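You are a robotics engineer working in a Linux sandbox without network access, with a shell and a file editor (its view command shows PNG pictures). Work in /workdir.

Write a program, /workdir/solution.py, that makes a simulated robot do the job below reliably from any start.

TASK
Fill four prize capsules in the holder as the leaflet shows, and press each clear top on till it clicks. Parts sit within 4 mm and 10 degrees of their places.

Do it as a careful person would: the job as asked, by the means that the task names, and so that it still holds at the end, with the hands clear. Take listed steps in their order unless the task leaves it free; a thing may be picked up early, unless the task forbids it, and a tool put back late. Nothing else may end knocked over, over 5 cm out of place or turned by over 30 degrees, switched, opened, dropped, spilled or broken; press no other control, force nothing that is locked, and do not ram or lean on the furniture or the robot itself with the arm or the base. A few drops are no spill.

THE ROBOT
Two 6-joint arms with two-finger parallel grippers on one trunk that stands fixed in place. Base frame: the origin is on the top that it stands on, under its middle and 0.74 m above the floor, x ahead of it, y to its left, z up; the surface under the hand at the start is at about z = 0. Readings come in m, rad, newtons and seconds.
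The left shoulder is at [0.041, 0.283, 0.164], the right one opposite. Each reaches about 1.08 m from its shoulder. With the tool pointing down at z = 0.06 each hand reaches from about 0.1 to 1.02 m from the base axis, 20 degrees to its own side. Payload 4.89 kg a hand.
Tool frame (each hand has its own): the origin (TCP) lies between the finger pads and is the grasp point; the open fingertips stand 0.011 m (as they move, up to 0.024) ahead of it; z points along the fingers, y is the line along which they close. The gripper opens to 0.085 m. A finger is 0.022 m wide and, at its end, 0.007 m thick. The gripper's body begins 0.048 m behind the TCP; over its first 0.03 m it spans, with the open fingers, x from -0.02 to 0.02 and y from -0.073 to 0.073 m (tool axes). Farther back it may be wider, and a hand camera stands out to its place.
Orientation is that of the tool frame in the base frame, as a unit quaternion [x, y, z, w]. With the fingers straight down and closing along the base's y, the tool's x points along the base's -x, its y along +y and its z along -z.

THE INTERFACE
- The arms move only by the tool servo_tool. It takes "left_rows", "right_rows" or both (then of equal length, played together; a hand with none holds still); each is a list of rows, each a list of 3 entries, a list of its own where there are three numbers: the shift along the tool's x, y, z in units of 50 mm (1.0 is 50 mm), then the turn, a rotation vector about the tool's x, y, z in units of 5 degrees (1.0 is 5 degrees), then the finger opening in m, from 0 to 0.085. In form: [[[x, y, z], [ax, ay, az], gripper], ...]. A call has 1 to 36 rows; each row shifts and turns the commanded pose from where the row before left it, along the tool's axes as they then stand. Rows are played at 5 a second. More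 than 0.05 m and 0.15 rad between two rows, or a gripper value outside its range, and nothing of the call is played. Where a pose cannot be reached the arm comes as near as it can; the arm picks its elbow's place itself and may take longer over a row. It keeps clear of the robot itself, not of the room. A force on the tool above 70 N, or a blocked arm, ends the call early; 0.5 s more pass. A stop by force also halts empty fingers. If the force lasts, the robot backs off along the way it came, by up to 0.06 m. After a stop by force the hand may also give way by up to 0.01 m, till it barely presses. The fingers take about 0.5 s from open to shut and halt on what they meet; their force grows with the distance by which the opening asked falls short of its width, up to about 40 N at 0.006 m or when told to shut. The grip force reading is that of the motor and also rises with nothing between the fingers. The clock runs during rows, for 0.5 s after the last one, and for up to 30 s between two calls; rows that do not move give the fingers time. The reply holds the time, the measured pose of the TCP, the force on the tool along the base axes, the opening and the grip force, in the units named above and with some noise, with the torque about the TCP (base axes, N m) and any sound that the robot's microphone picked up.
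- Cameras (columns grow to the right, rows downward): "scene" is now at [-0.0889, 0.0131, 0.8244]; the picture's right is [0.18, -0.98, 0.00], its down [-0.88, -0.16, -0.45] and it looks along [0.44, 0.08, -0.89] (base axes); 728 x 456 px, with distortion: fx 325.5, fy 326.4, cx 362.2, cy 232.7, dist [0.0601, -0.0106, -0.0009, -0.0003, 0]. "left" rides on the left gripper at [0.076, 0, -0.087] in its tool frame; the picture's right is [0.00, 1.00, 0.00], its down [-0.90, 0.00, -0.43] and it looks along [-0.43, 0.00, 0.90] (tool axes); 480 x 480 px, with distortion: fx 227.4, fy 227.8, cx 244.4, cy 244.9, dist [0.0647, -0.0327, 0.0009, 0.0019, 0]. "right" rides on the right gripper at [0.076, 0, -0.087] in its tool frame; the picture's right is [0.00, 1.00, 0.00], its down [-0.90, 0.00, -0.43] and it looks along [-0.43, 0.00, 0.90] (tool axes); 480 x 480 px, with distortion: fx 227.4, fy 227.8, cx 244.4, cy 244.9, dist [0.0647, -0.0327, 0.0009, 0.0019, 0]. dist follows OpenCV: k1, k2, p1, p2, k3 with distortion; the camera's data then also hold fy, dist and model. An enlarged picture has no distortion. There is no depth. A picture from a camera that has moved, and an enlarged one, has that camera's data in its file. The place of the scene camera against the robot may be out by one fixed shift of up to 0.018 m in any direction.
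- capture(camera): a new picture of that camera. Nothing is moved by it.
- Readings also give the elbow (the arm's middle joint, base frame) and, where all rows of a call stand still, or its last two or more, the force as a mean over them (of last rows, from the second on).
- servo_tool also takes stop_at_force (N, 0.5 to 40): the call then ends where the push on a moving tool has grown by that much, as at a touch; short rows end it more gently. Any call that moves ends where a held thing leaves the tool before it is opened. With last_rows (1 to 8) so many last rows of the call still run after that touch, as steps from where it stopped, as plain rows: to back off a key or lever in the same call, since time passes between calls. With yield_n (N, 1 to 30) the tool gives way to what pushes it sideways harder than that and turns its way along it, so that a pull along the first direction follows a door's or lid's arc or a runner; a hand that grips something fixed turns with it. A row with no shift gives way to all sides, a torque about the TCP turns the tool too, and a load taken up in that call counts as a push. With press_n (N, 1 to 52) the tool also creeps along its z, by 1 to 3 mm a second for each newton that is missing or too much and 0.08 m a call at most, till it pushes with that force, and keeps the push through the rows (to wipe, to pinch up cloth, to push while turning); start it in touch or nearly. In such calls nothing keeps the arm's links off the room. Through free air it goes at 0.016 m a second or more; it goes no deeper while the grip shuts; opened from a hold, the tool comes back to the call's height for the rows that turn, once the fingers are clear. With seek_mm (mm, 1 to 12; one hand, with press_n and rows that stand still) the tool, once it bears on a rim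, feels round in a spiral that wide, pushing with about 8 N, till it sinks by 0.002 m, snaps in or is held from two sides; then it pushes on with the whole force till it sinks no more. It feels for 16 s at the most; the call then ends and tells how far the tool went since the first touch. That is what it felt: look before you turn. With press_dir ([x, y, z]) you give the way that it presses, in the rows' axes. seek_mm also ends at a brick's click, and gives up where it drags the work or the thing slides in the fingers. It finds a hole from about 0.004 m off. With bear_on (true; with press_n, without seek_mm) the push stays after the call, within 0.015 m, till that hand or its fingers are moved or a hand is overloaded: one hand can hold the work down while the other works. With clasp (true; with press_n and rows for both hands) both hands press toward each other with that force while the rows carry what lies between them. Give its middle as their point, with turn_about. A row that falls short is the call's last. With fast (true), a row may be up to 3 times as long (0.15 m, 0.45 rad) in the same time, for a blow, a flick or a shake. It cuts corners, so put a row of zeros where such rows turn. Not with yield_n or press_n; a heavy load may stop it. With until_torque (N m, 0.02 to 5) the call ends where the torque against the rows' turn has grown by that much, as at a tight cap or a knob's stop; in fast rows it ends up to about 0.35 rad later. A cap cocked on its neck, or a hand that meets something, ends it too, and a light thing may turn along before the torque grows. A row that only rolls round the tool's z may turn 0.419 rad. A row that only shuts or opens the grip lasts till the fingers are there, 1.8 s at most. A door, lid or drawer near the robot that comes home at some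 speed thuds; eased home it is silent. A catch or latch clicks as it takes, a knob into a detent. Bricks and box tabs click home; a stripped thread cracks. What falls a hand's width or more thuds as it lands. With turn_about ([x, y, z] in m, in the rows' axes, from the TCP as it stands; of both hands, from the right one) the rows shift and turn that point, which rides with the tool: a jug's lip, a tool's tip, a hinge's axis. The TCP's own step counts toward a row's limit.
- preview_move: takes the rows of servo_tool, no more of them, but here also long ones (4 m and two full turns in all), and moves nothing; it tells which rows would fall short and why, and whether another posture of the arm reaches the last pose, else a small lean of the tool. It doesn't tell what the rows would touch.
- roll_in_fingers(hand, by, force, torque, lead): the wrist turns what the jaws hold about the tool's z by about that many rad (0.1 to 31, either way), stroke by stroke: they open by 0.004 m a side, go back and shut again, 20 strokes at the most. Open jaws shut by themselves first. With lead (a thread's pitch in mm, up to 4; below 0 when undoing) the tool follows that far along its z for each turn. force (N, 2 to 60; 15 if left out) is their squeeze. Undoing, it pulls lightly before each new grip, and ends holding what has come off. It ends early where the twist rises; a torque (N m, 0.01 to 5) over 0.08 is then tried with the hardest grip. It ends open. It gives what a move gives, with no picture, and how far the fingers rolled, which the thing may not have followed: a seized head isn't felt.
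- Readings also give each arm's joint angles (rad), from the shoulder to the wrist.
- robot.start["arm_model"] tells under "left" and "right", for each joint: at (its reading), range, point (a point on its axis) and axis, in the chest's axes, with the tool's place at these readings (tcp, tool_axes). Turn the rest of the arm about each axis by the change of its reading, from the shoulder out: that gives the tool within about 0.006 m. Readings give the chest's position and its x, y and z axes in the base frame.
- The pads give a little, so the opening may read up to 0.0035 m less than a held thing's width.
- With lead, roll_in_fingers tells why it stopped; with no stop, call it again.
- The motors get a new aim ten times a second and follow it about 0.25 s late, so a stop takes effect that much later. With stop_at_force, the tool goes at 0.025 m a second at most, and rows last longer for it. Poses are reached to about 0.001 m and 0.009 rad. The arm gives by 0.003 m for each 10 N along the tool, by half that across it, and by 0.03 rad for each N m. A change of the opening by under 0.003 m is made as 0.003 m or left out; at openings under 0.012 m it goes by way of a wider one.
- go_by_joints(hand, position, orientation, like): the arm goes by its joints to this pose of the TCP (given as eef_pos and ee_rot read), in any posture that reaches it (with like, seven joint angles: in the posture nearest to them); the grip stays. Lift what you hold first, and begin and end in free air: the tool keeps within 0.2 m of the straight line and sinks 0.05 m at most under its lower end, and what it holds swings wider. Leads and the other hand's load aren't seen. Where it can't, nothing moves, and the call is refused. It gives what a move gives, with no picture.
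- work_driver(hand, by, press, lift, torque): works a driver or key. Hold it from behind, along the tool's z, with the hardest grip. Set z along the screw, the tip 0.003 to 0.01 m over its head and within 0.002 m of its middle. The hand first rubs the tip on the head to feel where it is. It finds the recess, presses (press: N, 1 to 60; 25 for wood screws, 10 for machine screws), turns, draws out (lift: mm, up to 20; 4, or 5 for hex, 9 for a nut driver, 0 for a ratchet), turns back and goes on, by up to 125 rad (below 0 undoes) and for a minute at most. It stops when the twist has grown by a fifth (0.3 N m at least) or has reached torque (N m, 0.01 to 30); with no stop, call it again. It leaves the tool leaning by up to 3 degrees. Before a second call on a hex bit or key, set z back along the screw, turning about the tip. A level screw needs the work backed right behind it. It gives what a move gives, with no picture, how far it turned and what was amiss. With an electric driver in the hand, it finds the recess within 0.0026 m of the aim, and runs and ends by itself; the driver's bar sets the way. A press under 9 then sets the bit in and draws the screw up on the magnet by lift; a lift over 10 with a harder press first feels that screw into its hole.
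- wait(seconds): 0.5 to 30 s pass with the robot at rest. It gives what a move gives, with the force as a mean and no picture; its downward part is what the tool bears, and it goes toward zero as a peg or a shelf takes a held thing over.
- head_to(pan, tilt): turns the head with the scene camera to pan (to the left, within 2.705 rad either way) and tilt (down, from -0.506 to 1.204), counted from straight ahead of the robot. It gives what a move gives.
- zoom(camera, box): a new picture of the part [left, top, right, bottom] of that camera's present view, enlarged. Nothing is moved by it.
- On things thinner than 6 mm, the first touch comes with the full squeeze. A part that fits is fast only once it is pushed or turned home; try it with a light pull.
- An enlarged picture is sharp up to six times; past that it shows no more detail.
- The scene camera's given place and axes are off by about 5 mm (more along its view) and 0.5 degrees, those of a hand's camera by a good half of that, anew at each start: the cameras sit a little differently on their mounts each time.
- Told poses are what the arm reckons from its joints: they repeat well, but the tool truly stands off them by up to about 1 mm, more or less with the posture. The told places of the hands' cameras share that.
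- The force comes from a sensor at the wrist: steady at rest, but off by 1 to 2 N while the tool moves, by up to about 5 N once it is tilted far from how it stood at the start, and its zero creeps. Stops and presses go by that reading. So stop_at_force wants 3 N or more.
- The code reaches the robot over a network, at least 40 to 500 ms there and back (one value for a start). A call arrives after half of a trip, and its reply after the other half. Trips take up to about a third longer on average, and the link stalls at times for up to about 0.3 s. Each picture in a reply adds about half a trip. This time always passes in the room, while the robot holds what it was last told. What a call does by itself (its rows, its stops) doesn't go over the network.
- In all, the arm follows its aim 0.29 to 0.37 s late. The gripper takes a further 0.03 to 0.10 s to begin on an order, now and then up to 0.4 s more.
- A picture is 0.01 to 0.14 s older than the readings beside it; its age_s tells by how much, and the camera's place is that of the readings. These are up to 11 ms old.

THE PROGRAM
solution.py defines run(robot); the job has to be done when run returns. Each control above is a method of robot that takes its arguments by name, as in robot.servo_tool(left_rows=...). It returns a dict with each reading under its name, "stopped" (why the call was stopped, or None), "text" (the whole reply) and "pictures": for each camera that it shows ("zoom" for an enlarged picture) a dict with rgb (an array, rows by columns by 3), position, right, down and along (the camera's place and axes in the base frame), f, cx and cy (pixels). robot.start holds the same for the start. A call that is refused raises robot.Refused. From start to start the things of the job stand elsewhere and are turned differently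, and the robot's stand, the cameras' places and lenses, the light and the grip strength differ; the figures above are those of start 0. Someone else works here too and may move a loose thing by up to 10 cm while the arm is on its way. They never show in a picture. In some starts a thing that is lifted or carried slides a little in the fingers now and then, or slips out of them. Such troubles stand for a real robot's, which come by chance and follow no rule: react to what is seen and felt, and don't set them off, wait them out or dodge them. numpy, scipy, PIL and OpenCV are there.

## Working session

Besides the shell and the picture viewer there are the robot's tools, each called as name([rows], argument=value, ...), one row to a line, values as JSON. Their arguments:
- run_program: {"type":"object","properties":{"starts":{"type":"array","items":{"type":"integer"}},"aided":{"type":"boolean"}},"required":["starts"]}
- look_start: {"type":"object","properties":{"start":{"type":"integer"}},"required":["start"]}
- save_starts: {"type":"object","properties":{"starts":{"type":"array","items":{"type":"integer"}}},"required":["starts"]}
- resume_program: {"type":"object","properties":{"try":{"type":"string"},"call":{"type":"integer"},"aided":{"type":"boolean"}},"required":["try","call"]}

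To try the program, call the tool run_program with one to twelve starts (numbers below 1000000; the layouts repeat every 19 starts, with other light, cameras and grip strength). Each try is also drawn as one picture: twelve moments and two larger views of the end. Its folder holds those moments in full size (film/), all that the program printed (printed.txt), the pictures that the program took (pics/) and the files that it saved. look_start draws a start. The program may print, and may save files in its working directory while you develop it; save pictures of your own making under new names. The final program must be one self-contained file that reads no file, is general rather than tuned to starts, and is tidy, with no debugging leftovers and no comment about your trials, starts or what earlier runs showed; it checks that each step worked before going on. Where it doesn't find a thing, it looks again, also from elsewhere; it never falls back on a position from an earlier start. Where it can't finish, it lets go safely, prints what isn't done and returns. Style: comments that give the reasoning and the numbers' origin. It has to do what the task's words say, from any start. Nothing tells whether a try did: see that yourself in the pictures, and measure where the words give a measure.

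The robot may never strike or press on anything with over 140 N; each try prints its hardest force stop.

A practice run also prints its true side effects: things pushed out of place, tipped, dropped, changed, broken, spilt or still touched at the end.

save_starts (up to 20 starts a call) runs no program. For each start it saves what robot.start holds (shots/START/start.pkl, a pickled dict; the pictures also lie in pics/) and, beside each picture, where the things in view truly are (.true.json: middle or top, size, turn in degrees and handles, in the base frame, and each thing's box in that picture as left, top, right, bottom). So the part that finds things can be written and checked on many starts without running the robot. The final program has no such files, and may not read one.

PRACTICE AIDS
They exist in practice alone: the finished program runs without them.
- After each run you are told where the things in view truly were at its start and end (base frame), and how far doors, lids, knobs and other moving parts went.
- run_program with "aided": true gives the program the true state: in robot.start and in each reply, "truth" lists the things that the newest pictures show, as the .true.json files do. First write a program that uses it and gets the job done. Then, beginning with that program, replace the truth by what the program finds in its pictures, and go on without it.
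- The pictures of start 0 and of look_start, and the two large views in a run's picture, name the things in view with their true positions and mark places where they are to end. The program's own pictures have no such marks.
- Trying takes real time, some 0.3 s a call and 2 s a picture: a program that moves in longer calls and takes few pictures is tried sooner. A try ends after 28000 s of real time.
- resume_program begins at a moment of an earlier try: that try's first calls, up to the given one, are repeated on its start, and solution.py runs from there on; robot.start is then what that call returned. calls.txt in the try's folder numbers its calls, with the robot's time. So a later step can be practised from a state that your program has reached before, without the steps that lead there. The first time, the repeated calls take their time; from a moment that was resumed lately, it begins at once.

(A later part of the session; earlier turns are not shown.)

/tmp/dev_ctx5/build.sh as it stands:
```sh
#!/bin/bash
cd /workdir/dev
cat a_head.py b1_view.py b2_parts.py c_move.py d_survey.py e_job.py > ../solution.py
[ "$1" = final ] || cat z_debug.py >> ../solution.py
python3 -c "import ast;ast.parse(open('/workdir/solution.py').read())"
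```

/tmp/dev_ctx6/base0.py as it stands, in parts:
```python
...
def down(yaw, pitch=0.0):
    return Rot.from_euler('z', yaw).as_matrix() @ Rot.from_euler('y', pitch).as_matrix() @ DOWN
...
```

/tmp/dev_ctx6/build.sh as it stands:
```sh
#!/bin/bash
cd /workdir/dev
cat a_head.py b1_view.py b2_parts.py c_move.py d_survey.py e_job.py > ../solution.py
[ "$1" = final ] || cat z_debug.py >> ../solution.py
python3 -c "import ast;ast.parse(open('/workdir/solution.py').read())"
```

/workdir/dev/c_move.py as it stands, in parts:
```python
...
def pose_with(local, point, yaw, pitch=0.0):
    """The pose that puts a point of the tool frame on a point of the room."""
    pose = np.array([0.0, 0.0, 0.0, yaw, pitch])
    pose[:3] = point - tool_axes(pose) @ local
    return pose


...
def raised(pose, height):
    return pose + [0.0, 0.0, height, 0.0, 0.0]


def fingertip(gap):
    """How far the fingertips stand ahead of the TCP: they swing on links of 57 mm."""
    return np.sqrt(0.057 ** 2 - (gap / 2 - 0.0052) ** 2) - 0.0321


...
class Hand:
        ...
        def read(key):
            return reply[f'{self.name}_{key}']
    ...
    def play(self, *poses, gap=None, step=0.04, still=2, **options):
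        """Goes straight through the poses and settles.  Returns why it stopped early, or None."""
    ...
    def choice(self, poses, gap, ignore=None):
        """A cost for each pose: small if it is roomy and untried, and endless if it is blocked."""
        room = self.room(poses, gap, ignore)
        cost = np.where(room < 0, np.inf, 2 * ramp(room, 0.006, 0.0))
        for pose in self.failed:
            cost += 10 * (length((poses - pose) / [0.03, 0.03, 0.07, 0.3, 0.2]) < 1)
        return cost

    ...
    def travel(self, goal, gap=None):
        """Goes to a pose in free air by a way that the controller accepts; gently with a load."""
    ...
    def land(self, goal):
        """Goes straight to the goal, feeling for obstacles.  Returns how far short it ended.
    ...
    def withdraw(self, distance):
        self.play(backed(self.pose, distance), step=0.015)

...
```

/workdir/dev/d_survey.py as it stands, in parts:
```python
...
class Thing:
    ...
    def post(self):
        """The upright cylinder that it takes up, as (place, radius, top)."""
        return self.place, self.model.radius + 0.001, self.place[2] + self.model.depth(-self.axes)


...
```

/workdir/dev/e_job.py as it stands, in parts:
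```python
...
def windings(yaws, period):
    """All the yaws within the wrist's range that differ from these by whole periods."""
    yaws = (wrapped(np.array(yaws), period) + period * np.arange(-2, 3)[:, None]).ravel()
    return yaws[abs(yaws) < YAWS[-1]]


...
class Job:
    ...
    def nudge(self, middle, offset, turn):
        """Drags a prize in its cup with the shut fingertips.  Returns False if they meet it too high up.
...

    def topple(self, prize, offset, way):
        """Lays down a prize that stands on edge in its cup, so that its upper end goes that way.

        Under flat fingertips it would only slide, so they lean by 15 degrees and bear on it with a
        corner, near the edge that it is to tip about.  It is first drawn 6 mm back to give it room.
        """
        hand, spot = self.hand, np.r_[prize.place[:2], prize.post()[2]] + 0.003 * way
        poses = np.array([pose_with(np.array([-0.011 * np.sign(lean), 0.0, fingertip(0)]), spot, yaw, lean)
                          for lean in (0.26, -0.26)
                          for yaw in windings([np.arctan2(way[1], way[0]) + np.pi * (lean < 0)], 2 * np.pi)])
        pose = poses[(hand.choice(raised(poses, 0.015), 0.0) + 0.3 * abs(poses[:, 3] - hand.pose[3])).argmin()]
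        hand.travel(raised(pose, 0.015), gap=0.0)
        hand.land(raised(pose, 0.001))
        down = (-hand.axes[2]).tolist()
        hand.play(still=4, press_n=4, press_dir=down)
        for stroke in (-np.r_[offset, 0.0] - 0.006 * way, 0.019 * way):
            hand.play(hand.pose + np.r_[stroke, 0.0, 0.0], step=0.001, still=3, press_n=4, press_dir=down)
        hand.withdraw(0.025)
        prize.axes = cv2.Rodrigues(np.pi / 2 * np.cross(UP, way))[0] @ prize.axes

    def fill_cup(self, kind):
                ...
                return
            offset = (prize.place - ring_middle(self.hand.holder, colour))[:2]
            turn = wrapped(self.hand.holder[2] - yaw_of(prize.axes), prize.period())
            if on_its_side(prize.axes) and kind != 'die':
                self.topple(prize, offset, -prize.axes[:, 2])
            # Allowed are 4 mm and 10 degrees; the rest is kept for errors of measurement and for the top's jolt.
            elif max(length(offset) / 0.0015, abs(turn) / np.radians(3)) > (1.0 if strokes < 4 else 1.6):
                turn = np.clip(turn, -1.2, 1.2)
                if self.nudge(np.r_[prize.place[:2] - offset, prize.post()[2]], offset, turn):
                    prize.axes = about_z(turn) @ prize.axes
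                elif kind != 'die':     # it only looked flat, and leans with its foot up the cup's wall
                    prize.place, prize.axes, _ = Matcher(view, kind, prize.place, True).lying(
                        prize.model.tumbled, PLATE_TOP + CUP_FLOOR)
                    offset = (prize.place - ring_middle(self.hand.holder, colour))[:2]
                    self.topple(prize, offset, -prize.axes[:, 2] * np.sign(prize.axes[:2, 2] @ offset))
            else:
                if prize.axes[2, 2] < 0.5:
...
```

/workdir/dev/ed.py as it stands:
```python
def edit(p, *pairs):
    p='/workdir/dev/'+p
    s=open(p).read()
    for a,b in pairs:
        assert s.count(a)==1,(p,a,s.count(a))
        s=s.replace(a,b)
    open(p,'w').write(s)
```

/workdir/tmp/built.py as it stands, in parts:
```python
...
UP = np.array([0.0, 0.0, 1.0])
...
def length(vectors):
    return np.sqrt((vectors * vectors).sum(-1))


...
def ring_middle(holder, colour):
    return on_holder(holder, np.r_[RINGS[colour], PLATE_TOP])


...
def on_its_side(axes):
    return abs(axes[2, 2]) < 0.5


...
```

```bash
cd /workdir; sed -n 1611,1650p runs/037_start0/solution.py; cat dev/c_move.py
```

```text
    def fill_cup(self, kind):
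        colour = PRIZES[kind]
        prize = self.find(kind, colour)
        if self.table.ring_at(prize.place) != colour:
            self.bring(prize, colour)
            return
        for strokes in range(10):
            view = self.look_into(colour)
            self.inspect(prize, view)
            self.cup_stands(view, colour)
            if self.table.ring_at(prize.place) != colour:
                return
            offset = (prize.place - ring_middle(self.hand.holder, colour))[:2]
            turn = wrapped(self.hand.holder[2] - yaw_of(prize.axes), prize.period())
            middle = np.r_[prize.place[:2] - offset, prize.post()[2]]
            if on_its_side(prize.axes) and kind != 'die':
                # It needs room to fall into, so it is first drawn 6 mm back from the middle.
                offset -= 0.006 * prize.axes[:2, 2]
                if length(offset) < 0.002 or strokes % 4 == 3:
                    self.topple(prize, -prize.axes[:, 2])
                else:
                    self.nudge(middle, offset, 0.0)
            # Allowed are 4 mm and 10 degrees; the rest is kept for errors of measurement and for the top's jolt.
            elif max(length(offset) / 0.0015, abs(turn) / np.radians(3)) > (1.0 if strokes < 4 else 1.6):
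                turn = np.clip(turn, -1.2, 1.2)
                self.nudge(middle, offset, turn)
                prize.axes = about_z(turn) @ prize.axes
            else:
                if prize.axes[2, 2] < 0.5:
                    print(f'Not right: the {kind} has fallen into its cup wrong side up, out of the fingers\' reach.')
                self.table.enter((kind, colour), prize)
                return
        raise Trouble(f'the {kind} will not stay in the middle of its cup')

    def press_top(self, colour):
        """Presses a top with the shut fingertips, harder and harder.  Returns whether it has clicked."""
        hand, clicks = self.hand, self.table.clicks
        apex = self.seat(hand, 'top', colour) + TOP_HEIGHT / 2 * UP
        poses = np.array([np.r_[apex + (0.012 + fingertip(0)) * UP, yaw, 0.0] for yaw in YAWS])
        above = poses[(hand.choice(poses, 0.0) + abs(YAWS - hand.pose[3])).argmin()]

# ------------------------------------------------------------------ the arms and their room
# A pose is [x, y, z, yaw, pitch]: the TCP, the turn of the hand about the vertical (not
# wrapped, so that it tells how far the wrist is wound) and its lean about the closing line.

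ARM_BASE = np.array([0.06, 0.42, 0.164])    # the left shoulder's hub, from arm_model
CAMERA_PLACE = np.array([0.076, 0.0, -0.087])
CAMERA_AXES = np.array([[0.0, -0.902, -0.4315], [1.0, 0.0, 0.0], [0.0, -0.4315, 0.902]])


def tool_axes(poses):
    """The tool's x, y and z as columns, for one pose or many."""
    yaw, pitch = poses[..., 3], poses[..., 4, None]
    ahead = heading(yaw)
    return np.stack([np.sin(pitch) * UP - np.cos(pitch) * ahead, heading(yaw + np.pi / 2),
                     -np.cos(pitch) * UP - np.sin(pitch) * ahead], -1)


def pose_with(local, point, yaw, pitch=0.0):
    """The pose that puts a point of the tool frame on a point of the room."""
    pose = np.array([0.0, 0.0, 0.0, yaw, pitch])
    pose[:3] = point - tool_axes(pose) @ local
    return pose


def backed(pose, distance):
    """The pose drawn back along the fingers."""
    return np.concatenate([pose[..., :3] - distance * tool_axes(pose)[..., 2], pose[..., 3:]], -1)


def raised(pose, height):
    return pose + [0.0, 0.0, height, 0.0, 0.0]


def fingertip(gap):
    """How far the fingertips stand ahead of the TCP: they swing on links of 57 mm."""
    return np.sqrt(0.057 ** 2 - (gap / 2 - 0.0052) ** 2) - 0.0321


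def arm_links(side, poses):
    """The links as capsules (end, end, radius), and the room in rad to the joints' limits.

    Lengths and limits are those of arm_model, in the elbow-up posture that the arms keep.
    The right arm is worked out as the left one's mirror image.
    """
    poses = poses * [1, side, 1, side, 1]
    tcp, axes = poses[:, :3], tool_axes(poses)
    fingers = axes[:, :, 2]
    wrist = tcp - 0.242 * fingers - ARM_BASE
    radius = length(wrist[:, :2])
    swing = np.arctan2(wrist[:, 1], wrist[:, 0]) + np.arcsin(np.minimum(1, 0.134 / radius))
    out, across = heading(swing), heading(swing + np.pi / 2)
    hinge = np.cross(fingers, across)
    hinge /= length(hinge)[:, None]
    target = wrist - 0.1 * hinge
    reach, rise = (target * out).sum(1), target[:, 2]
    bend = np.arccos(np.clip((reach ** 2 + rise ** 2 - 0.425 ** 2 - 0.392 ** 2)
                             / (2 * 0.425 * 0.392), -1, 1))
    lift = np.arctan2(reach, rise) - np.arctan2(0.392 * np.sin(bend), 0.425 + 0.392 * np.cos(bend))
    nod = lift + bend + np.pi / 2 - np.arctan2((hinge * out).sum(1), hinge[:, 2])
    roll = np.arctan2(-(axes[:, :, 1] * hinge).sum(1), -(axes[:, :, 0] * hinge).sum(1))
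    roll = poses[:, 3] - swing + wrapped(roll - poses[:, 3] + swing)
    slack = np.min([2.862 - bend, bend - 0.3, lift + 1.65, 4.76 - nod, 3.054 - abs(roll),
                    2.0 - abs(swing), 10 * (radius - 0.145)], 0)
    hub = ARM_BASE + 0 * out
    elbow = hub + 0.425 * (np.sin(lift)[:, None] * out + np.cos(lift)[:, None] * UP)
    knee = hub + target
    links = {'base': (hub * [1, 1, 0], hub + 0.02 * UP, 0.06),
             'shoulder': (hub - 0.038 * across, hub - 0.158 * across, 0.06),
             'upper arm': (hub - 0.138 * across, elbow - 0.138 * across, 0.05),
             'elbow': (elbow - 0.027 * across, elbow - 0.147 * across, 0.055),
             'forearm': (elbow - 0.007 * across, knee + 0.127 * across, 0.038),
             'wrist 1': (knee + 0.147 * across, knee + 0.007 * across, 0.04),
             'wrist 2': (knee - 0.01 * hinge, knee + 0.11 * hinge, 0.04),
             'wrist 3': (hub + wrist - 0.02 * fingers, tcp - 0.11 * fingers, 0.04)}
    mirror = np.array([1, side, 1])
    return {name: (a * mirror, b * mirror, r) for name, (a, b, r) in links.items()}, slack


def hand_balls(gap):
    """The hand as balls [x, y, z, radius] of the tool frame: (fingers, all the rest)."""
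    tip = fingertip(gap)
    fingers, body = [], [[0.08, 0, -0.097, 0.024], [0.055, 0, -0.115, 0.012],
                         [-0.04, 0, -0.095, 0.02], [0, 0, -0.11, 0.04]]
    for s in (-1, 1):
        # A finger is 22 mm wide, 7 mm thick at its end and 13 mm from 6 mm up.
        fingers += [[x, s * (gap / 2 + y), tip - back, 0.004] for x in (-0.008, 0, 0.008)
                    for y, back in ((0.004, 0.004), (0.010, 0.010), (0.010, 0.020), (0.010, 0.030))]
        body += [[0, s * (gap / 2 + 0.019), tip - 0.048, 0.016], [0, s * (gap / 4 + 0.04), -0.05, 0.016],
                 [0, s * 0.056, -0.075, 0.016], [0, s * 0.022, -0.07, 0.026]]
    return np.array(fingers), np.array(body)


def load_balls(thing):
    """A held thing as a wreath of balls that are as thick as it is."""
    half = thing.model.depth(np.eye(3))
    middles = thing.place + (thing.model.radius + 0.002 - half) * heading(np.arange(8) * np.pi / 4) @ thing.axes.T
    return np.column_stack([middles, np.full(8, half)])


def to_capsule(points, a, b, radius):
    a, along = np.atleast_2d(a)[:, None], np.atleast_2d(b - a)[:, None]
    share = np.clip(((points - a) * along).sum(-1) / (along * along).sum(-1), 0, 1)
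    return length(points - a - share[..., None] * along) - radius


def to_box(points, middle, half):
    beyond = abs(points - middle) - half
    return length(np.maximum(beyond, 0)) + np.minimum(beyond.max(-1), 0)


def to_post(points, place, radius, top):
    aside, above = length(points[..., :2] - place[:2]) - radius, points[..., 2] - top
    return np.where((aside > 0) & (above > 0), np.hypot(aside, above), np.maximum(aside, above))


def to_pole(points):
    """The leaning pole of the camera mast between the arms."""
    return to_capsule(points, 0.1 * UP, np.array([-0.14, 0, 0.75]), 0.02)


def to_mast(points):
    return np.min([to_pole(points), to_post(points, np.zeros(2), 0.05, 0.042),
                   to_box(points, [-0.0175, 0, 0.0965], [0.0925, 0.027, 0.0085])], 0)


def between(start, end, step, turn):
    """Poses on the straight way, the end included, at most that step and turn apart."""
    count = np.ceil(max(length(end[:3] - start[:3]) / step, abs(end[3:] - start[3:]).sum() / turn, 1))
    return np.linspace(start, end, int(count) + 1)[1:]


class Hand:
    """One arm with its gripper and camera."""

    def __init__(self, robot, name, table):
        self.robot, self.name, self.table = robot, name, table
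        self.side = 1 if name == 'left' else -1
        # Out to the side, so that even this arm's shoulder is turned out of the other's way.
        self.parking = np.array([0.3, self.side * 0.6, 0.33, 0.0, 0.0])
        self.mount = np.zeros(6)    # how the camera truly sits against its told place
        self.grey = None            # the table's colour in this camera
        self.holder = None          # [x, y, yaw] as this arm finds it; the arms differ by 1 mm
        self.load = None            # the thing that is held
        self.failed = []            # poses that did not work, and are not tried again
        self.pose = np.zeros(5)
        self.aim = np.eye(3)        # the commanded tool axes
        self.take(robot.start)
        self.opening = min(self.gap, 0.085)

    def take(self, reply):
        """Notes the readings, and counts further rows from where the tool really is."""
        def read(key):
            return reply[f'{self.name}_{key}']
        self.place = np.array(read('eef_pos'))
        self.axes = Rotation.from_quat(read('ee_rot')).as_matrix()
        self.gap, self.squeeze = read('finger_gap'), read('grip_force')
        self.table.clicks += any('snap' in line or 'click' in line
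                                 for line in reply['text'].splitlines() if line.startswith('heard'))
        self.pose = np.r_[self.place, self.pose[3:]]
        # Turns are reached to 0.009 rad; beyond that the arm has fallen short of its aim.
        if Rotation.from_matrix(self.aim.T @ self.axes).magnitude() > 0.015:
            joints = read('joint angles')
            wound = self.side * (joints[6] - joints[0])
            yaw = np.arctan2(-self.axes[0, 1], self.axes[1, 1])
            self.pose[3:] = wound + wrapped(yaw - wound), np.arctan2(self.axes[2, 0], -self.axes[2, 2])
            self.aim = self.axes

    def holds(self):
        """Whether the fingers are pressing on something that keeps them apart."""
        return self.gap > self.opening + 0.001 and self.squeeze > 5

    def at(self, pose):
        return length((self.pose - pose) / [0.005, 0.005, 0.005, 0.03, 0.03]) < 1

    def rows(self, poses, step, turn):
        """Rows that lead straight through the poses, each with the pose that it makes for."""
        rows, place, axes = [], self.place, self.aim
        for start, end in zip([self.pose, *poses], poses):
            for pose in between(start, end, step, turn):
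                spin = Rotation.from_matrix(axes.T @ tool_axes(pose)).as_rotvec()
                parts = 1 + int(length(spin) / (turn + 0.015))
                rows += [([((pose[:3] - place) @ axes * (part == 0) / 0.05).tolist(),
                           (np.degrees(spin) / parts / 5).tolist(), self.opening], pose) for part in range(parts)]
                place, axes = pose[:3], tool_axes(pose)
        return rows

    def play(self, *poses, gap=None, step=0.04, still=2, **options):
        """Goes straight through the poses and settles.  Returns why it stopped early, or None."""
        self.opening = float(self.opening if gap is None else gap)
        rows = self.rows(poses, step, 0.13) + [([[0, 0, 0], [0, 0, 0], self.opening], None)] * still
        for first in range(0, len(rows), 36):
            batch = rows[first:first + 36]
            reply = self.robot.servo_tool(**{f'{self.name}_rows': [row for row, _ in batch]}, **options)
            for pose in [pose for _, pose in batch if pose is not None][-1:]:
                self.pose, self.aim = pose, tool_axes(pose)
            self.take(reply)
            if reply['stopped']:
                break
        return reply['stopped']

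    def set_gap(self, gap):
        self.play(gap=gap, still=4)

    def room(self, poses, gap, ignore=None):
        """For each pose, the room that is left beyond the safety margins; below 0 it is blocked."""
        poses = np.atleast_2d(poses)
        links, slack = arm_links(self.side, poses)
        fingers, body = hand_balls(gap)
        balls = np.vstack([body, fingers] + ([] if self.load is None else [load_balls(self.load)]))
        hand = poses[:, None, :3] + np.einsum('nij,kj->nki', tool_axes(poses), balls[:, :3])
        hand_radius = balls[:, 3]
        arm = np.concatenate([np.linspace(*links[name][:2], 5, axis=1)
                              for name in ('wrist 1', 'wrist 2', 'wrist 3', 'forearm')], 1)
        both = np.concatenate([hand, arm], 1)
        radius = np.r_[hand_radius, np.full(arm.shape[1], 0.04)]
        spans = [self.table.to_fixtures(both) - radius - 0.006,
                 self.table.to_things(hand, ignore) - hand_radius - 0.0015,
                 hand[:, :len(body), 2] - body[:, 3] - 0.008,
                 arm[..., 2] - 0.04 - 0.065,        # over all that can stand on the holder
                 to_mast(both) - radius - 0.012]
        # The controller refuses to come within about 0.04 of the robot's own links.
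        spans += [to_pole(both) - radius - 0.04, to_capsule(hand, *links['forearm']) - hand_radius - 0.04]
        spans += [to_pole(np.linspace(*links[name][:2], 6, axis=1)) - links[name][2] - 0.04
                  for name in ('upper arm', 'elbow')]
        spans += [(to_capsule(both, *links[name]) - radius - 0.04)[:, :-5]
                  for name in ('base', 'shoulder', 'upper arm')]
        other = self.table.hands[self.side > 0]
        spans += [to_capsule(both, *link) - radius - 0.045
                  for link in arm_links(other.side, other.parking[None])[0].values()]
        return np.min([span.min(1) for span in spans] + [0.1 * (slack - 0.08)], 0)

    def choice(self, poses, gap, ignore=None):
        """A cost for each pose: small if it is roomy and untried, and endless if it is blocked."""
        room = self.room(poses, gap, ignore)
        cost = np.where(room < 0, np.inf, 2 * ramp(room, 0.006, 0.0))
        for pose in self.failed:
            cost += 10 * (length((poses - pose) / [0.03, 0.03, 0.07, 0.3, 0.2]) < 1)
        return cost

    def clear(self, way, gap):
        """Whether the straight legs of a way are free; leaving a tight spot is allowed."""
        for start, end in zip([self.pose, *way], way):
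            room = self.room(np.vstack([start, between(start, end, 0.008, 0.1)]), gap)
            if room.min() < min(0.0, room[0] - 0.001) or (end is not way[-1] and room[-1] < -0.002):
                return False
        return True

    def ways_to(self, goal):
        """Ways to the goal, the best first: straight, over a lift, or by way of open spots."""
        start = self.pose
        if self.load is not None:
            for route in self.table.routes(start[:2], goal[:2]):
                shares = np.cumsum(length(np.diff(route, axis=0)) + 1e-6)
                way = [np.r_[spot, start[2:] + (goal[2:] - start[2:]) * share / shares[-1]]
                       for spot, share in zip(route[1:], shares)]
                yield way
                yield [raised(pose, 0.022) for pose in [start] + way] + [goal]
        yield [goal]
        for height in (0.085, 0.12, 0.17):
            yield [raised(pose, max(0.0, height - pose[2])) for pose in (start, goal)] + [goal]
        for height, x, y in itertools.product((0.13, 0.25), (0.28, 0.36, 0.2), (0.12, 0.25, 0.0, 0.38)):
            spot = np.array([x, self.side * y, height])
            yield [np.r_[spot, (start[3:] + goal[3:]) / 2], goal]
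            for back in (0.0, 0.04):
                yield [backed(start, back), np.r_[spot, start[3:]], np.r_[spot, start[3], 0.0],
                       np.r_[spot, goal[3], 0.0], np.r_[spot, goal[3:]], backed(goal, back), goal]

    def travel(self, goal, gap=None):
        """Goes to a pose in free air by a way that the controller accepts; gently with a load."""
        widest = max(self.gap, gap or 0.0)
        free = (way for way in self.ways_to(goal) if self.clear(way, widest))
        for way in itertools.islice(free, 8):
            rows = [row for row, _ in self.rows(way, 0.3, 0.6)]
            if 'fall short' not in self.robot.preview_move(**{f'{self.name}_rows': rows})['text']:
                stopped = self.play(*way, gap=gap, step=0.04 if self.load is None else 0.025)
                if not stopped and not self.at(goal):
                    stopped = self.play(goal, still=4)      # after a long way the arm may lag
                if self.load is not None and not self.holds():
                    raise Trouble('the part slipped out of the fingers')
                if not stopped and self.at(goal):
                    return
                break
        self.failed.append(goal)
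        raise Trouble(f'the {self.name} hand cannot get to {np.round(goal, 2)}')

    def land(self, goal):
        """Goes straight to the goal, feeling for obstacles.  Returns how far short it ended.

        The arm ignores steps under about 1 mm, so the last 6 mm are one fresh step,
        counted from the measured pose; that lands within about 0.5 mm.
        """
        back = self.place - goal[:3]
        short = np.r_[goal[:3] + 0.006 * back / length(back), goal[3:]]
        for _ in range(3):
            if self.play(short, step=0.004, stop_at_force=5) or self.play(goal, step=0.002, stop_at_force=5):
                break
            if length(self.place[:2] - goal[:2]) < 0.0008:
                break
        return length(self.place - goal[:3])

    def withdraw(self, distance):
        self.play(backed(self.pose, distance), step=0.015)

    def park(self):
        if length(self.place - self.parking[:3]) > 0.02:
            self.travel(self.parking)

    def look(self, point=None, radius=None):
        """A picture: the whole view, or an enlargement of that radius round a point."""
        if point is None:
            return View(self.robot.capture(camera=self.name)['pictures'][self.name], self)
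        lens = dict(self.robot.start['pictures'][self.name], position=self.place + self.axes @ CAMERA_PLACE)
        lens.update(zip(('right', 'down', 'along'), (self.axes @ CAMERA_AXES).T))
        whole = View(lens, self)
        pixels = whole.pixels(point + radius * np.vstack([whole.axes.T[:2], -whole.axes.T[:2]]))
        # A box of a sixth of the picture gives all the sharpness there is.
        size = np.array(whole.rgb.shape[1::-1])
        half = np.clip(np.ptp(pixels, axis=0).max() / 2, size.min() / 12, size.min() / 2)
        middle = np.clip(pixels.mean(0), half, size - half)
        box = np.r_[middle - half, middle + half].round().astype(int).tolist()
        return View(self.robot.zoom(camera=self.name, box=box)['pictures']['zoom'], self)
```

```bash
cd /workdir/dev; cat > /tmp/e1.py <<'EOF'
from ed import edit
s=open('e_job.py').read()
a=s.index("    def topple(self"); b=s.index("    def fill_cup(self")
new='''    def topple(self, prize, way):
        """Lays down a prize that stands on edge in its cup, so that its upper end goes that way.

        Under flat fingertips it would only slide.  So a corner of the leaning fingertips bears on it
        nearly over the edge that it is to tip about, and follows the arc: 11 mm on and 3 mm down.
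        """
        hand, spot = self.hand, np.r_[prize.place[:2], prize.post()[2]] + 0.0035 * way
        poses = np.array([pose_with(np.array([-0.011 * np.sign(lean), 0.0, fingertip(0)]), spot, yaw, lean)
                          for lean in (0.55, -0.55)
                          for yaw in windings([np.arctan2(way[1], way[0]) + np.pi * (lean < 0)], 2 * np.pi)])
        pose = poses[(hand.choice(raised(poses, 0.015), 0.0) + 0.3 * abs(poses[:, 3] - hand.pose[3])).argmin()]
        hand.travel(raised(pose, 0.015), gap=0.0)
        if hand.land(raised(pose, -0.002)) < 0.006:
            hand.play(hand.pose + np.r_[0.011 * way - 0.003 * UP, 0.0, 0.0], step=0.002, stop_at_force=15)
        hand.withdraw(0.025)
        prize.axes = cv2.Rodrigues(np.pi / 2 * np.cross(UP, way))[0] @ prize.axes

'''
s=s[:a]+new+s[b:]
open('e_job.py','w').write(s)
edit('e_job.py',
("""            if on_its_side(prize.axes) and kind != 'die':
                self.topple(prize, offset, -prize.axes[:, 2])
""","""            middle = np.r_[prize.place[:2] - offset, prize.post()[2]]
            if on_its_side(prize.axes) and kind != 'die':
                # It needs room to fall into, so it is first drawn 6 mm back from the middle.
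                offset -= 0.006 * prize.axes[:2, 2]
                if length(offset) < 0.002 or strokes % 3 == 2:
                    self.topple(prize, -prize.axes[:, 2])
                else:
                    self.nudge(middle, offset, 0.0)
"""),
("self.nudge(np.r_[prize.place[:2] - offset, prize.post()[2]], offset, turn)","self.nudge(middle, offset, turn)"),
("""                    offset = (prize.place - ring_middle(self.hand.holder, colour))[:2]
                    self.topple(prize, offset, -prize.axes[:, 2] * np.sign(prize.axes[:2, 2] @ offset))
""","""                    self.topple(prize, -prize.axes[:, 2] * np.sign(prize.axes[:2, 2] @ offset))
"""))
EOF
PYTHONPATH=. python3 /tmp/e1.py; ./build.sh; sed -n '/def fill_cup/,/def press_top/p' e_job.py; cat z_debug.py | head -260
```

```text
    def fill_cup(self, kind):
        colour = PRIZES[kind]
        prize = self.find(kind, colour)
        if self.table.ring_at(prize.place) != colour:
            self.bring(prize, colour)
            return
        for strokes in range(10):
            view = self.look_into(colour)
            self.inspect(prize, view)
            self.cup_stands(view, colour)
            if self.table.ring_at(prize.place) != colour:
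                return
            offset = (prize.place - ring_middle(self.hand.holder, colour))[:2]
            turn = wrapped(self.hand.holder[2] - yaw_of(prize.axes), prize.period())
            middle = np.r_[prize.place[:2] - offset, prize.post()[2]]
            if on_its_side(prize.axes) and kind != 'die':
                # It needs room to fall into, so it is first drawn 6 mm back from the middle.
                offset -= 0.006 * prize.axes[:2, 2]
                if length(offset) < 0.002 or strokes % 3 == 2:
                    self.topple(prize, -prize.axes[:, 2])
                else:
                    self.nudge(middle, offset, 0.0)
            # Allowed are 4 mm and 10 degrees; the rest is kept for errors of measurement and for the top's jolt.
            elif max(length(offset) / 0.0015, abs(turn) / np.radians(3)) > (1.0 if strokes < 4 else 1.6):
                turn = np.clip(turn, -1.2, 1.2)
                if self.nudge(middle, offset, turn):
                    prize.axes = about_z(turn) @ prize.axes
                elif kind != 'die':     # it only looked flat, and leans with its foot up the cup's wall
                    prize.place, prize.axes, _ = Matcher(view, kind, prize.place, True).lying(
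                        prize.model.tumbled, PLATE_TOP + CUP_FLOOR)
                    self.topple(prize, -prize.axes[:, 2] * np.sign(prize.axes[:2, 2] @ offset))
            else:
                if prize.axes[2, 2] < 0.5:
                    print(f'Not right: the {kind} has fallen into its cup wrong side up, out of the fingers\' reach.')
                self.table.enter((kind, colour), prize)
                return
        raise Trouble(f'the {kind} will not stay in the middle of its cup')

    def press_top(self, colour):


# ================================================================== DEV ONLY
import pickle as _pickle, time as _time, traceback as _tb
_LAST = {}
_REC = []
_run = run


def _things():
    t = _LAST.get('truth')
    return [] if t is None else (t['things'] if isinstance(t, dict) else t)


def _true(kind, place):
    name = 'cup' if kind in RINGS else 'dice' if kind == 'die' else kind
    c = [a for a in _things() if name in a['name']]
    return min(c, key=lambda a: length(np.array(a['centre']) - place)) if c else None


def _diff(kind, place, axes):
    t = _true(kind, place)
    if t is None:
        return 'no truth'
    c = np.array(t['centre']); c[2] = np.mean(t['foot_top_z'])
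    s = ''
    if kind in PRIZES:
        y = np.radians(t['yaw'] + 90)
        if kind in ('star', 'flower') and t['tilt'] < 20:
            c = c - 0.0011 * heading(np.array(y))
        s = f' yaw {np.degrees(wrapped(yaw_of(axes) - y)):.0f}'
    return f'err {np.round((place - c) * 1e3, 1).tolist()}{s} tilt {np.degrees(np.arccos(np.clip(axes[2, 2], -1, 1))):.0f}/{t["tilt"]}'


_LOG = []


def print(*a):
    _LOG.append(' '.join(map(str, a)))
    open('log.txt', 'a').write(_LOG[-1] + '\n')


def _say(*a):
    print(f'[{_LAST.get("n", 0)} {_LAST.get("time_s", 0):.0f}s]', *a)


def _keep(tag, view, *args):
    pic = {k: v for k, v in view.picture.items() if k != 'rgb'}
    _REC.append((tag, _LAST['n'], view.hand.name, view.hand.mount, view.hand.grey, view.hand.holder, pic, args, _things()))


def _wrap(name, after):
    old = globals()[name]

    def new(*a, **k):
        r = old(*a, **k)
        after(r, *a)
        return r
    globals()[name] = new


def _m(r, view, kind, near, floor, looks=None):
    _keep('lie', view, kind, near, floor); _say(' lie', kind, view.hand.name[0], np.round(r.place, 3).tolist(), f'q {r.quality:.2f}', _diff(kind, r.place, r.axes))


def _h(r, view, kind, place, axes, tool):
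    _keep('held', view, kind, place, axes, tool); _say(' held', kind, f'q {r.quality:.2f} moved', np.round((r.place - place) @ tool * 1e3, 1).tolist(), _diff(kind, r.place, r.axes), '| exp', _diff(kind, place, axes), f'gap {view.hand.gap:.4f} {view.hand.squeeze}')


_wrap('measure', _m); _wrap('measure_held', _h)
_wrap('fit_holder', lambda r, v, h: _say('cal', v[0].hand.name, len(v), np.round(r[0], 4).tolist(), np.round(r[1] * 1e3, 1).tolist(), round(r[2], 2)))


def _method(cls, name, after=None, before=None):
    old = getattr(cls, name)

    def new(self, *a, **k):
        if before:
            before(self, *a)
        r = old(self, *a, **k)
        if after:
            after(self, r, *a)
        return r
    setattr(cls, name, new)


def _c(self, r, view, colour):
    _keep('cup', view, colour); m = ring_middle(self.hand.holder, colour) + CUP_HEIGHT / 2 * UP
    _say(' cup', colour, r, _diff(colour, m + np.r_[self.cups.get(colour, (0, 0)), 0], np.eye(3)))


def _v(r, view, cup):
    points = cup + turned_body((0.016, CUP_HEIGHT / 2), (0.018, CUP_HEIGHT / 2))
    _say(' veil', r, np.percentile(saturation(sampled(view.image(), view.pixels(points)[None])), [10, 50, 90]).round(2))


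_wrap('veiled', _v)
_method(Job, 'cup_stands', _c)
_method(Job, 'pick', before=lambda s, t, g, w: _say('pick', t.kind, s.hand.name, np.round(g, 3).tolist()))
_method(Job, 'put', lambda s, r, p: _say(' put short', round(r * 1e3, 1), np.round((s.hand.place - p[:3]) * 1e3, 1).tolist(), np.round(p, 3).tolist()))
_method(Job, 'set_aside', before=lambda s, p: _say(' aside', round(p, 2)))
_method(Job, 'topple', before=lambda s, p, o, w: _say('TOPPLE', p.kind, np.round(w, 2).tolist()))
_method(Job, 'nudge', before=lambda s, m, o, t: _say(' nudge', np.round(o * 1e3, 1).tolist(), round(np.degrees(t))))
_method(Job, 'recover', before=lambda s: _say('RECOVER', np.round(s.hand.pose, 3).tolist(), _LAST.get('stop')))
_method(Table, 'note', lambda s, r, v: _say('note', len(v), ' '.join(f'{t.kind}({t.place[0]:.2f},{t.place[1]:.2f}){t.score:.1f}' for t in s.loose)))


CHAOS = {}
_JOB = []
_method(Job, '__init__', lambda s, r, robot: _JOB.append(s))
_method(Job, 'rummage', before=lambda s, k: _say('rummage', k))
_RNG = []


def _chaos(robot, k):
    """Lets the load fall somewhere on its way, to practise the recovery."""
    hand = _JOB[0].hand
    key = hand.name + '_rows'
    if hand.load is None or len(k) > 1 or key not in k or not _LAST.get('travel'):
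        return None
    rng, kind = _RNG[0], hand.load.kind
    group = 'cup' if kind in RINGS else 'top' if kind == 'top' else 'prize'
    if rng.random() > CHAOS.get(group, 0) or _LAST.get(('slips', group), 0) >= CHAOS.get('most', 3):
        return None
    rows = k[key]
    if len(rows) < 5:
        return None
    _LAST['slips', group] = _LAST.get(('slips', group), 0) + 1
    n = max(0, len(rows) - 4 - int(rng.random() ** 1.5 * CHAOS.get('rows', 7)))
    rows = rows[:n] + [[a, b, hand.gap + 0.006] for a, b, g in rows[n:n + 2]]
    robot.servo_tool(**{key: rows})
    r = robot.servo_tool(**{key: [[[0, 0, 0], [0, 0, 0], hand.opening]] * 3})
    _LAST['n'] += 1
    r['stopped'] = 'chaos'
    _say('CHAOS', kind, np.round(np.array(r[hand.name + '_eef_pos'][:2]) - hand.holder[:2], 3))
    return r


_travel = Hand.travel


def _travel_on(self, *a, **k):
    _LAST['travel'] = True
    try:
        return _travel(self, *a, **k)
    finally:
        _LAST['travel'] = False


Hand.travel = _travel_on


def _verdict(robot):
    t = robot.capture(camera='scene').get('truth')
    if t is None or _JOB[0].table.holder is None:
        return
    things = t['things'] if isinstance(t, dict) else t
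    h = _JOB[0].table.holder
    h = np.array([0.24 + 0.05 * round((h[0] - 0.24) / 0.05), 0.05 * round(h[1] / 0.05), 0])
    out, bad = [], []
    for kind, colour in PRIZES.items():
        m = ring_middle(h, colour)
        for name, z in ((kind.replace('die', 'dice'), 0.02), ('cup', 0.022), ('top', 0.044)):
            c = [a for a in things if name in a['name'] and length(np.array(a['centre'][:2]) - m[:2]) < 0.02]
            if not c:
                out.append(f'{colour}:{name}?')
                continue
            a = c[0]
            d = length(np.array(a['centre']) - [m[0] + 0.0011 * (name in ('star', 'flower')), m[1], z]) * 1e3
            y = 0 if name in ('cup', 'top') else wrapped(a['yaw'] + 90, 360)
            if name not in ('cup', 'top'):
                out.append(f'{name[0]} {d:.1f} {y:.0f}')
            if d > 3.2 or abs(y) > 7 or a['tilt'] > 5:
                bad.append(f'BAD {colour} {name} {d:.1f} yaw {y:.0f} tilt {a["tilt"]}')
    print('[0 0s] VERDICT', ', '.join(out + bad))


_STATES = {}
RESUME = []


def _snapshot(job):
    t = job.table
    flat = lambda thing: (thing.kind, thing.place.tolist(), thing.score, thing.axes.tolist(), thing.keyed)
    if job.hand.load is None and _LAST.get('servo'):
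        _STATES[_LAST['servo']] = dict(
            loose=[flat(a) for a in t.loose], placed={k: flat(a) for k, a in t.placed.items()}, built=dict(t.built),
            cups={k: v.tolist() for k, v in job.cups.items()}, holder=t.holder.tolist(), leaflet=t.leaflet.tolist(),
            active=job.hand.name, n=_LAST['servo'],
            hands={h.name: dict(opening=h.opening, **{k: getattr(h, k).tolist() for k in ('holder', 'mount', 'grey', 'pose', 'aim')}) for h in t.hands},
            lens={h.name: {k: np.array(v).tolist() for k, v in job.robot.start['pictures'][h.name].items() if k != 'rgb'} for h in t.hands})


def _restore(job):
    s, t = RESUME[0], job.table

    def thing(kind, place, score, axes, keyed):
        a = Thing(kind, np.array(place), score); a.axes, a.keyed = np.array(axes), keyed
        return a
    t.loose, t.placed = [thing(*a) for a in s['loose']], {k: thing(*a) for k, a in s['placed'].items()}
    t.built, job.cups = s['built'], {k: np.array(v) for k, v in s['cups'].items()}
    t.holder, t.leaflet = np.array(s['holder']), np.array(s['leaflet'])
    for h in t.hands:
        for k, v in s['hands'][h.name].items():
            setattr(h, k, v if k == 'opening' else np.array(v))
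        h.take(job.robot.start)
        if h.name == s['active']:
            job.hand = h
    job.robot.start = dict(job.robot.start, pictures={k: dict(v, rgb=np.zeros((480, 480, 3), np.uint8)) for k, v in s['lens'].items()})
    _LAST['n'] = s['n']


_method(Job, 'undone', before=_snapshot)
_prepare = Job.prepare
Job.prepare = lambda job: _restore(job) if RESUME else _prepare(job)


class _Robot:
    def __init__(self, robot):
        self._r, self.start, self.Refused = robot, robot.start, robot.Refused

    def __getattr__(self, name):
        def call(**k):
            r = (name == 'servo_tool' and _chaos(self._r, k)) or getattr(self._r, name)(**k)
            _LAST['n'] = _LAST.get('n', 0) + 1
            if name in ('zoom', 'capture'):
                _LAST['truth'] = r.get('truth')
            _LAST['time_s'] = r.get('time_s', _LAST.get('time_s', 0))
            if name == 'servo_tool':
                _LAST['servo'] = _LAST['n']
                _LAST['stop'] = (r['stopped'] or '')[:90]
                side = 'left' if 'left_rows' in k else 'right'
                if k.get('press_n', 0) > 6 or 'press_dir' in k or k.get('stop_at_force') == 15 or (r['stopped'] and 'stop_at_force' not in k):
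                    _say('  servo', {a: b for a, b in k.items() if 'rows' not in a}, _LAST['stop'], r[side + '_eef_pos'], r[side + '_force'])
            for line in r['text'].splitlines():
                if line.startswith('heard') or 'fall short' in line or 'out of reach' in line:
                    _say('  TEXT', line[:150])
            return r
        return call


def run(robot):
    _RNG.append(np.random.default_rng(CHAOS.get('seed', 0) + int(1e5 * abs(robot.start['left_eef_pos'][0]))))
    try:
        _run(_Robot(robot))
    except Exception:
        print(_tb.format_exc()[-1500:])
    _say('end')
    _verdict(robot)
    _pickle.dump(_REC, open('rec.pkl', 'wb'))
    _pickle.dump(_STATES, open('states.pkl', 'wb'))
```

```bash
cd /workdir/dev; sed -i "s/before=lambda s, p, o, w: _say('TOPPLE'/before=lambda s, p, w: _say('TOPPLE'/" z_debug.py; ./build.sh final; wc ../solution.py; cat ../tmp/s1.py
```

```text
 1743 11309 91697 ../solution.py
# summary of a batch: troubles, first look after each drop, end truth
import sys,glob,re
for run in sorted(glob.glob(f'/workdir/runs/{sys.argv[1]}_*'),key=lambda r:int(r.split('start')[1])):
    L=open(run+'/log.txt').read().splitlines()
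    out=[];last=None;short=None
    for i,l in enumerate(L):
        m=re.match(r'\[(\d+) \d+s\] pick (\w+)',l)
        if m: last=m.group(2); seen=0
        m=re.match(r'.* put short (\S+)',l)
        if m: short=m.group(1)
        m=re.match(r'\[(\d+) \d+s\]  lie (heart|star|flower|die) . \[.*?, .*?, (.*?)\] q (\S+) .*tilt (\S+)',l)
        if m and float(m.group(3))>0.017 and m.group(2)==last:
            if not seen: out.append([m.group(2)[0]+m.group(1),'s'+str(short),'q'+m.group(4)[1:],'' if m.group(5)=='0/0' else m.group(5),0])
            seen=1
        if 'nudge' in l and out: out[-1][-1]+=1
    print('==',run.split('/')[-1],next(l for l in L[::-1] if l.endswith('] end')),' | '.join(' '.join(map(str,o)) for o in out))
    for i,l in enumerate(L):
        if not l.startswith('[') and not l.startswith('All') or 'VERDICT' in l or 'CHAOS' in l or 'limit' in l and 'servo' in l:
            n=next((x.split()[0][1:] for x in L[i::-1] if x.startswith('[')),'')
            print('  ',n,l[:150])
```

run_program(starts=[100,101,102,103])

```text
start 100: the program ran to its end; ended at 745 s after 463 calls; force stops 0; side effects: none; picture: runs/046_start100/film.png
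truly, at the start (base frame, m): capsule cup middle [0.221, 0.322, 0.014], turned 162.0 degrees; dice prize middle [0.316, 0.298, 0.009], turned 26.0 degrees; capsule cup middle [0.116, 0.025, 0.014], turned 158.0 degrees; heart prize middle [0.417, -0.049, 0.008], turned 54.0 degrees; capsule cup middle [0.434, 0.183, 0.014], turned 110.0 degrees; flower prize middle [0.319, 0.208, 0.008], turned 0.0 degrees; capsule cup middle [0.105, 0.185, 0.014], turned -38.0 degrees; star prize middle [0.347, -0.044, 0.008], turned 86.0 degrees; capsule top middle [0.246, -0.281, 0.014], turned 178.0 degrees; capsule top middle [0.252, 0.192, 0.014], turned -105.0 degrees; capsule top middle [0.462, -0.25, 0.014], turned -139.0 degrees; leaflet middle [0.584, 0.05, 0.133], turned -90.0 degrees; twine reel middle [0.62, 0.53, 0.03], turned 180.0 degrees; twine reel middle [0.61, 0.64, 0.03], turned -140.0 degrees; twine reel middle [0.62, -0.43, 0.03], turned -100.0 degrees; case cover middle [0.392, 0.738, 0.058], turned -90.0 degrees
truly, at the end (base frame, m): capsule cup middle [0.248, 0.093, 0.022], turned 152.0 degrees; capsule cup middle [0.248, 0.008, 0.022], turned 157.0 degrees; heart prize middle [0.248, 0.007, 0.02], turned -91.0 degrees; capsule cup middle [0.332, 0.092, 0.022], turned 110.0 degrees; flower prize middle [0.333, 0.092, 0.02], turned -89.0 degrees; capsule cup middle [0.332, 0.008, 0.022], turned -38.0 degrees; capsule top middle [0.332, 0.008, 0.044], turned 21.0 degrees; capsule top middle [0.248, 0.093, 0.044], turned 177.0 degrees; capsule top middle [0.332, 0.092, 0.044], turned -105.0 degrees; capsule top middle [0.248, 0.008, 0.044], turned -109.0 degrees; case cover middle [0.392, 0.738, 0.058], turned -90.0 degrees; drip board middle [0.251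, 0.76, 0.003], turned -90.0 degrees; twine reel middle [0.61, 0.64, 0.03], turned -140.0 degrees; twine reel middle [0.62, 0.53, 0.03], turned 180.0 degrees
Trying again: the top is not where it was seen.
All four capsules are filled and closed.

start 101: the program ran to its end; ended at 807 s after 468 calls; force stops 0; side effects: none; picture: runs/046_start101/film.png
truly, at the start (base frame, m): capsule cup middle [0.254, 0.293, 0.014], turned -11.0 degrees; dice prize middle [0.398, -0.003, 0.009], turned -44.0 degrees; capsule cup middle [0.413, 0.13, 0.014], turned 61.0 degrees; heart prize middle [0.16, -0.271, 0.008], turned 94.0 degrees; capsule cup middle [0.463, 0.275, 0.014], turned 21.0 degrees; flower prize middle [0.144, 0.229, 0.008], turned -106.0 degrees; capsule cup middle [0.24, 0.128, 0.014], turned -10.0 degrees; star prize middle [0.453, -0.122, 0.008], turned -70.0 degrees; capsule top middle [0.379, -0.156, 0.014], turned 6.0 degrees; capsule top middle [0.223, -0.315, 0.014], turned 44.0 degrees; capsule top middle [0.402, -0.283, 0.014], turned -118.0 degrees; capsule top middle [0.266, -0.204, 0.014], turned -21.0 degrees; leaflet middle [0.586, -0.019, 0.133], turned -91.0 degrees; twine reel middle [0.62, -0.48, 0.03], turned -100.0 degrees
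truly, at the end (base frame, m): capsule cup middle [0.248, 0.042, 0.022], turned -12.0 degrees; dice prize middle [0.25, 0.041, 0.021], turned -90.0 degrees; capsule cup middle [0.248, -0.042, 0.022], turned 61.0 degrees; heart prize middle [0.248, -0.041, 0.02], turned -87.0 degrees; capsule cup middle [0.332, 0.042, 0.022], turned 21.0 degrees; flower prize middle [0.333, 0.042, 0.02], turned -90.0 degrees; capsule cup middle [0.332, -0.042, 0.022], turned -9.0 degrees; star prize middle [0.333, -0.042, 0.02], turned -89.0 degrees; capsule top middle [0.332, 0.042, 0.044], turned 7.0 degrees; capsule top middle [0.248, -0.042, 0.044], turned 104.0 degrees; capsule top middle [0.248, 0.042, 0.044], turned -118.0 degrees; capsule top middle [0.332, -0.042, 0.044], turned -21.0 degrees; case cover middle [0.392, 0.688, 0.058], turned -90.0 degrees; drip board middle [0.251, 0.71, 0.003], turned -90.0 degrees; twine reel middle [0.61, 0.59, 0.03], turned -140.0 degrees
All four capsules are filled and closed.

start 102: the program ran to its end; ended at 1034 s after 656 calls; force stops 0; side effects: none; picture: runs/046_start102/film.png
truly, at the start (base frame, m): capsule cup middle [0.378, 0.124, 0.014], turned 148.0 degrees; dice prize middle [0.159, 0.094, 0.009], turned 150.0 degrees; capsule cup middle [0.218, 0.058, 0.014], turned 102.0 degrees; heart prize middle [0.42, -0.243, 0.008], turned -51.0 degrees; capsule cup middle [0.163, -0.203, 0.014], turned 6.0 degrees; flower prize middle [0.198, -0.026, 0.008], turned 19.0 degrees; capsule cup middle [0.256, 0.276, 0.014], turned -87.0 degrees; star prize middle [0.192, -0.413, 0.008], turned 72.0 degrees; capsule top middle [0.294, -0.287, 0.014], turned 80.0 degrees; capsule top middle [0.189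, -0.291, 0.014], turned 175.0 degrees; capsule top middle [0.422, -0.004, 0.014], turned -148.0 degrees; capsule top middle [0.275, -0.422, 0.014], turned -141.0 degrees; leaflet middle [0.586, -0.156, 0.133], turned -91.0 degrees; twine reel middle [0.62, 0.38, 0.03], turned 180.0 degrees; twine reel middle [0.61, 0.49, 0.03], turned -140.0 degrees; twine reel middle [0.62, -0.58, 0.03], turned -100.0 degrees
truly, at the end (base frame, m): capsule cup middle [0.248, -0.058, 0.022], turned 148.0 degrees; dice prize middle [0.159, 0.094, 0.009], turned 150.0 degrees; capsule cup middle [0.311, -0.106, 0.029], turned 36.0 degrees; heart prize middle [0.307, -0.101, 0.024], turned 44.0 degrees; capsule cup middle [0.332, -0.058, 0.022], turned 6.0 degrees; flower prize middle [0.198, -0.026, 0.008], turned 19.0 degrees; capsule cup middle [0.332, -0.143, 0.022], turned -98.0 degrees; star prize middle [0.192, -0.413, 0.008], turned 72.0 degrees; capsule top middle [0.294, -0.287, 0.014], turned 80.0 degrees; capsule top middle [0.189, -0.291, 0.014], turned 175.0 degrees; capsule top middle [0.422, -0.004, 0.014], turned -148.0 degrees; capsule top middle [0.275, -0.422, 0.014], turned -141.0 degrees; case cover middle [0.392, 0.588, 0.058], turned -90.0 degrees; twine reel middle [0.62, -0.58, 0.03], turned -100.0 degrees; twine reel middle [0.61, 0.49, 0.03], turned -140.0 degrees
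Trying again: the heart is not where it was seen.
Trying again: the heart is not where it was seen.
Trying again: the heart is not where it was seen.
Trying again: the heart is not where it was seen.
Trying again: the heart is not where it was seen.
Stopped: no heart is to be seen.  Not done: the heart in the blue cup; the die in the pink cup; the star in the green cup; the flower in the yellow cup; a top clicked on the yellow cup; a top clicked on the green cup; a top clicked on the pink cup; a top clicked on the blue cup.

start 103: the program ran to its end; ended at 2477 s after 1784 calls; force stops 0; side effects: none; picture: runs/046_start103/film.png
truly, at the start (base frame, m): capsule cup middle [0.343, 0.021, 0.014], turned 48.0 degrees; dice prize middle [0.179, 0.119, 0.009], turned 175.0 degrees; capsule cup middle [0.258, 0.314, 0.014], turned -37.0 degrees; heart prize middle [0.362, -0.253, 0.008], turned 47.0 degrees; capsule cup middle [0.351, 0.114, 0.014], turned -2.0 degrees; flower prize middle [0.382, 0.223, 0.008], turned 168.0 degrees; capsule cup middle [0.269, 0.126, 0.014], turned -161.0 degrees; star prize middle [0.356, -0.146, 0.008], turned 65.0 degrees; capsule top middle [0.096, -0.003, 0.014], turned 41.0 degrees; capsule top middle [0.185, -0.408, 0.014], turned -1.0 degrees; capsule top middle [0.329, -0.403, 0.014], turned 121.0 degrees; capsule top middle [0.075, -0.177, 0.014], turned 85.0 degrees; leaflet middle [0.512, -0.094, 0.133], turned -90.0 degrees; twine reel middle [0.57, -0.53, 0.03], turned -100.0 degrees
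truly, at the end (base frame, m): capsule cup middle [0.198, -0.008, 0.022], turned 48.0 degrees; dice prize middle [0.179, 0.119, 0.009], turned 175.0 degrees; capsule cup middle [0.221, -0.19, 0.014], turned -140.0 degrees; heart prize middle [0.221, -0.184, 0.011], turned -173.0 degrees; capsule cup middle [0.282, -0.008, 0.022], turned -22.0 degrees; flower prize middle [0.382, 0.223, 0.008], turned 168.0 degrees; capsule cup middle [0.282, -0.092, 0.022], turned -161.0 degrees; star prize middle [0.356, -0.146, 0.008], turned 65.0 degrees; capsule top middle [0.096, -0.003, 0.014], turned 41.0 degrees; capsule top middle [0.185, -0.408, 0.014], turned -1.0 degrees; capsule top middle [0.329, -0.403, 0.014], turned 121.0 degrees; capsule top middle [0.075, -0.177, 0.014], turned 85.0 degrees; case cover middle [0.342, 0.638, 0.058], turned -90.0 degrees; twine reel middle [0.57, -0.53, 0.03], turned -100.0 degrees; taper insert middle [0.325, 0.9, 0.008], turned -90.0 degrees
Trying again: the part slipped out of the fingers.
Trying again: the heart is not where it was seen.
Trying again: the heart is not where it was seen.
Trying again: the heart is not where it was seen.
Trying again: the heart is not where it was seen.
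Trying again: the heart is not where it was seen.
Trying again: the heart is not where it was seen.
Trying again: the heart is not where it was seen.
Trying again: the heart is not where it was seen.
Trying again: the heart is not where it was seen.
Trying again: the heart is not where it was seen.
Trying again: the heart is not where it was seen.
Trying again: the heart is not where it was seen.
Trying again: the heart is not where it was seen.
Trying again: the heart is not where it was seen.
Trying again: the heart is not where it was seen.
Trying again: the heart is not where it was seen.
Trying again: the heart is not where it was seen.
Trying again: the heart is not where it was seen.
Trying again: the heart is not where it was seen.
Stopped: 20 attempts have not got the heart in the blue cup.  Not done: the heart in the blue cup; the die in the pink cup; the star in the green cup; the flower in the yellow cup; a top clicked on the yellow cup; a top clicked on the green cup; a top clicked on the pink cup; a top clicked on the blue cup.
```

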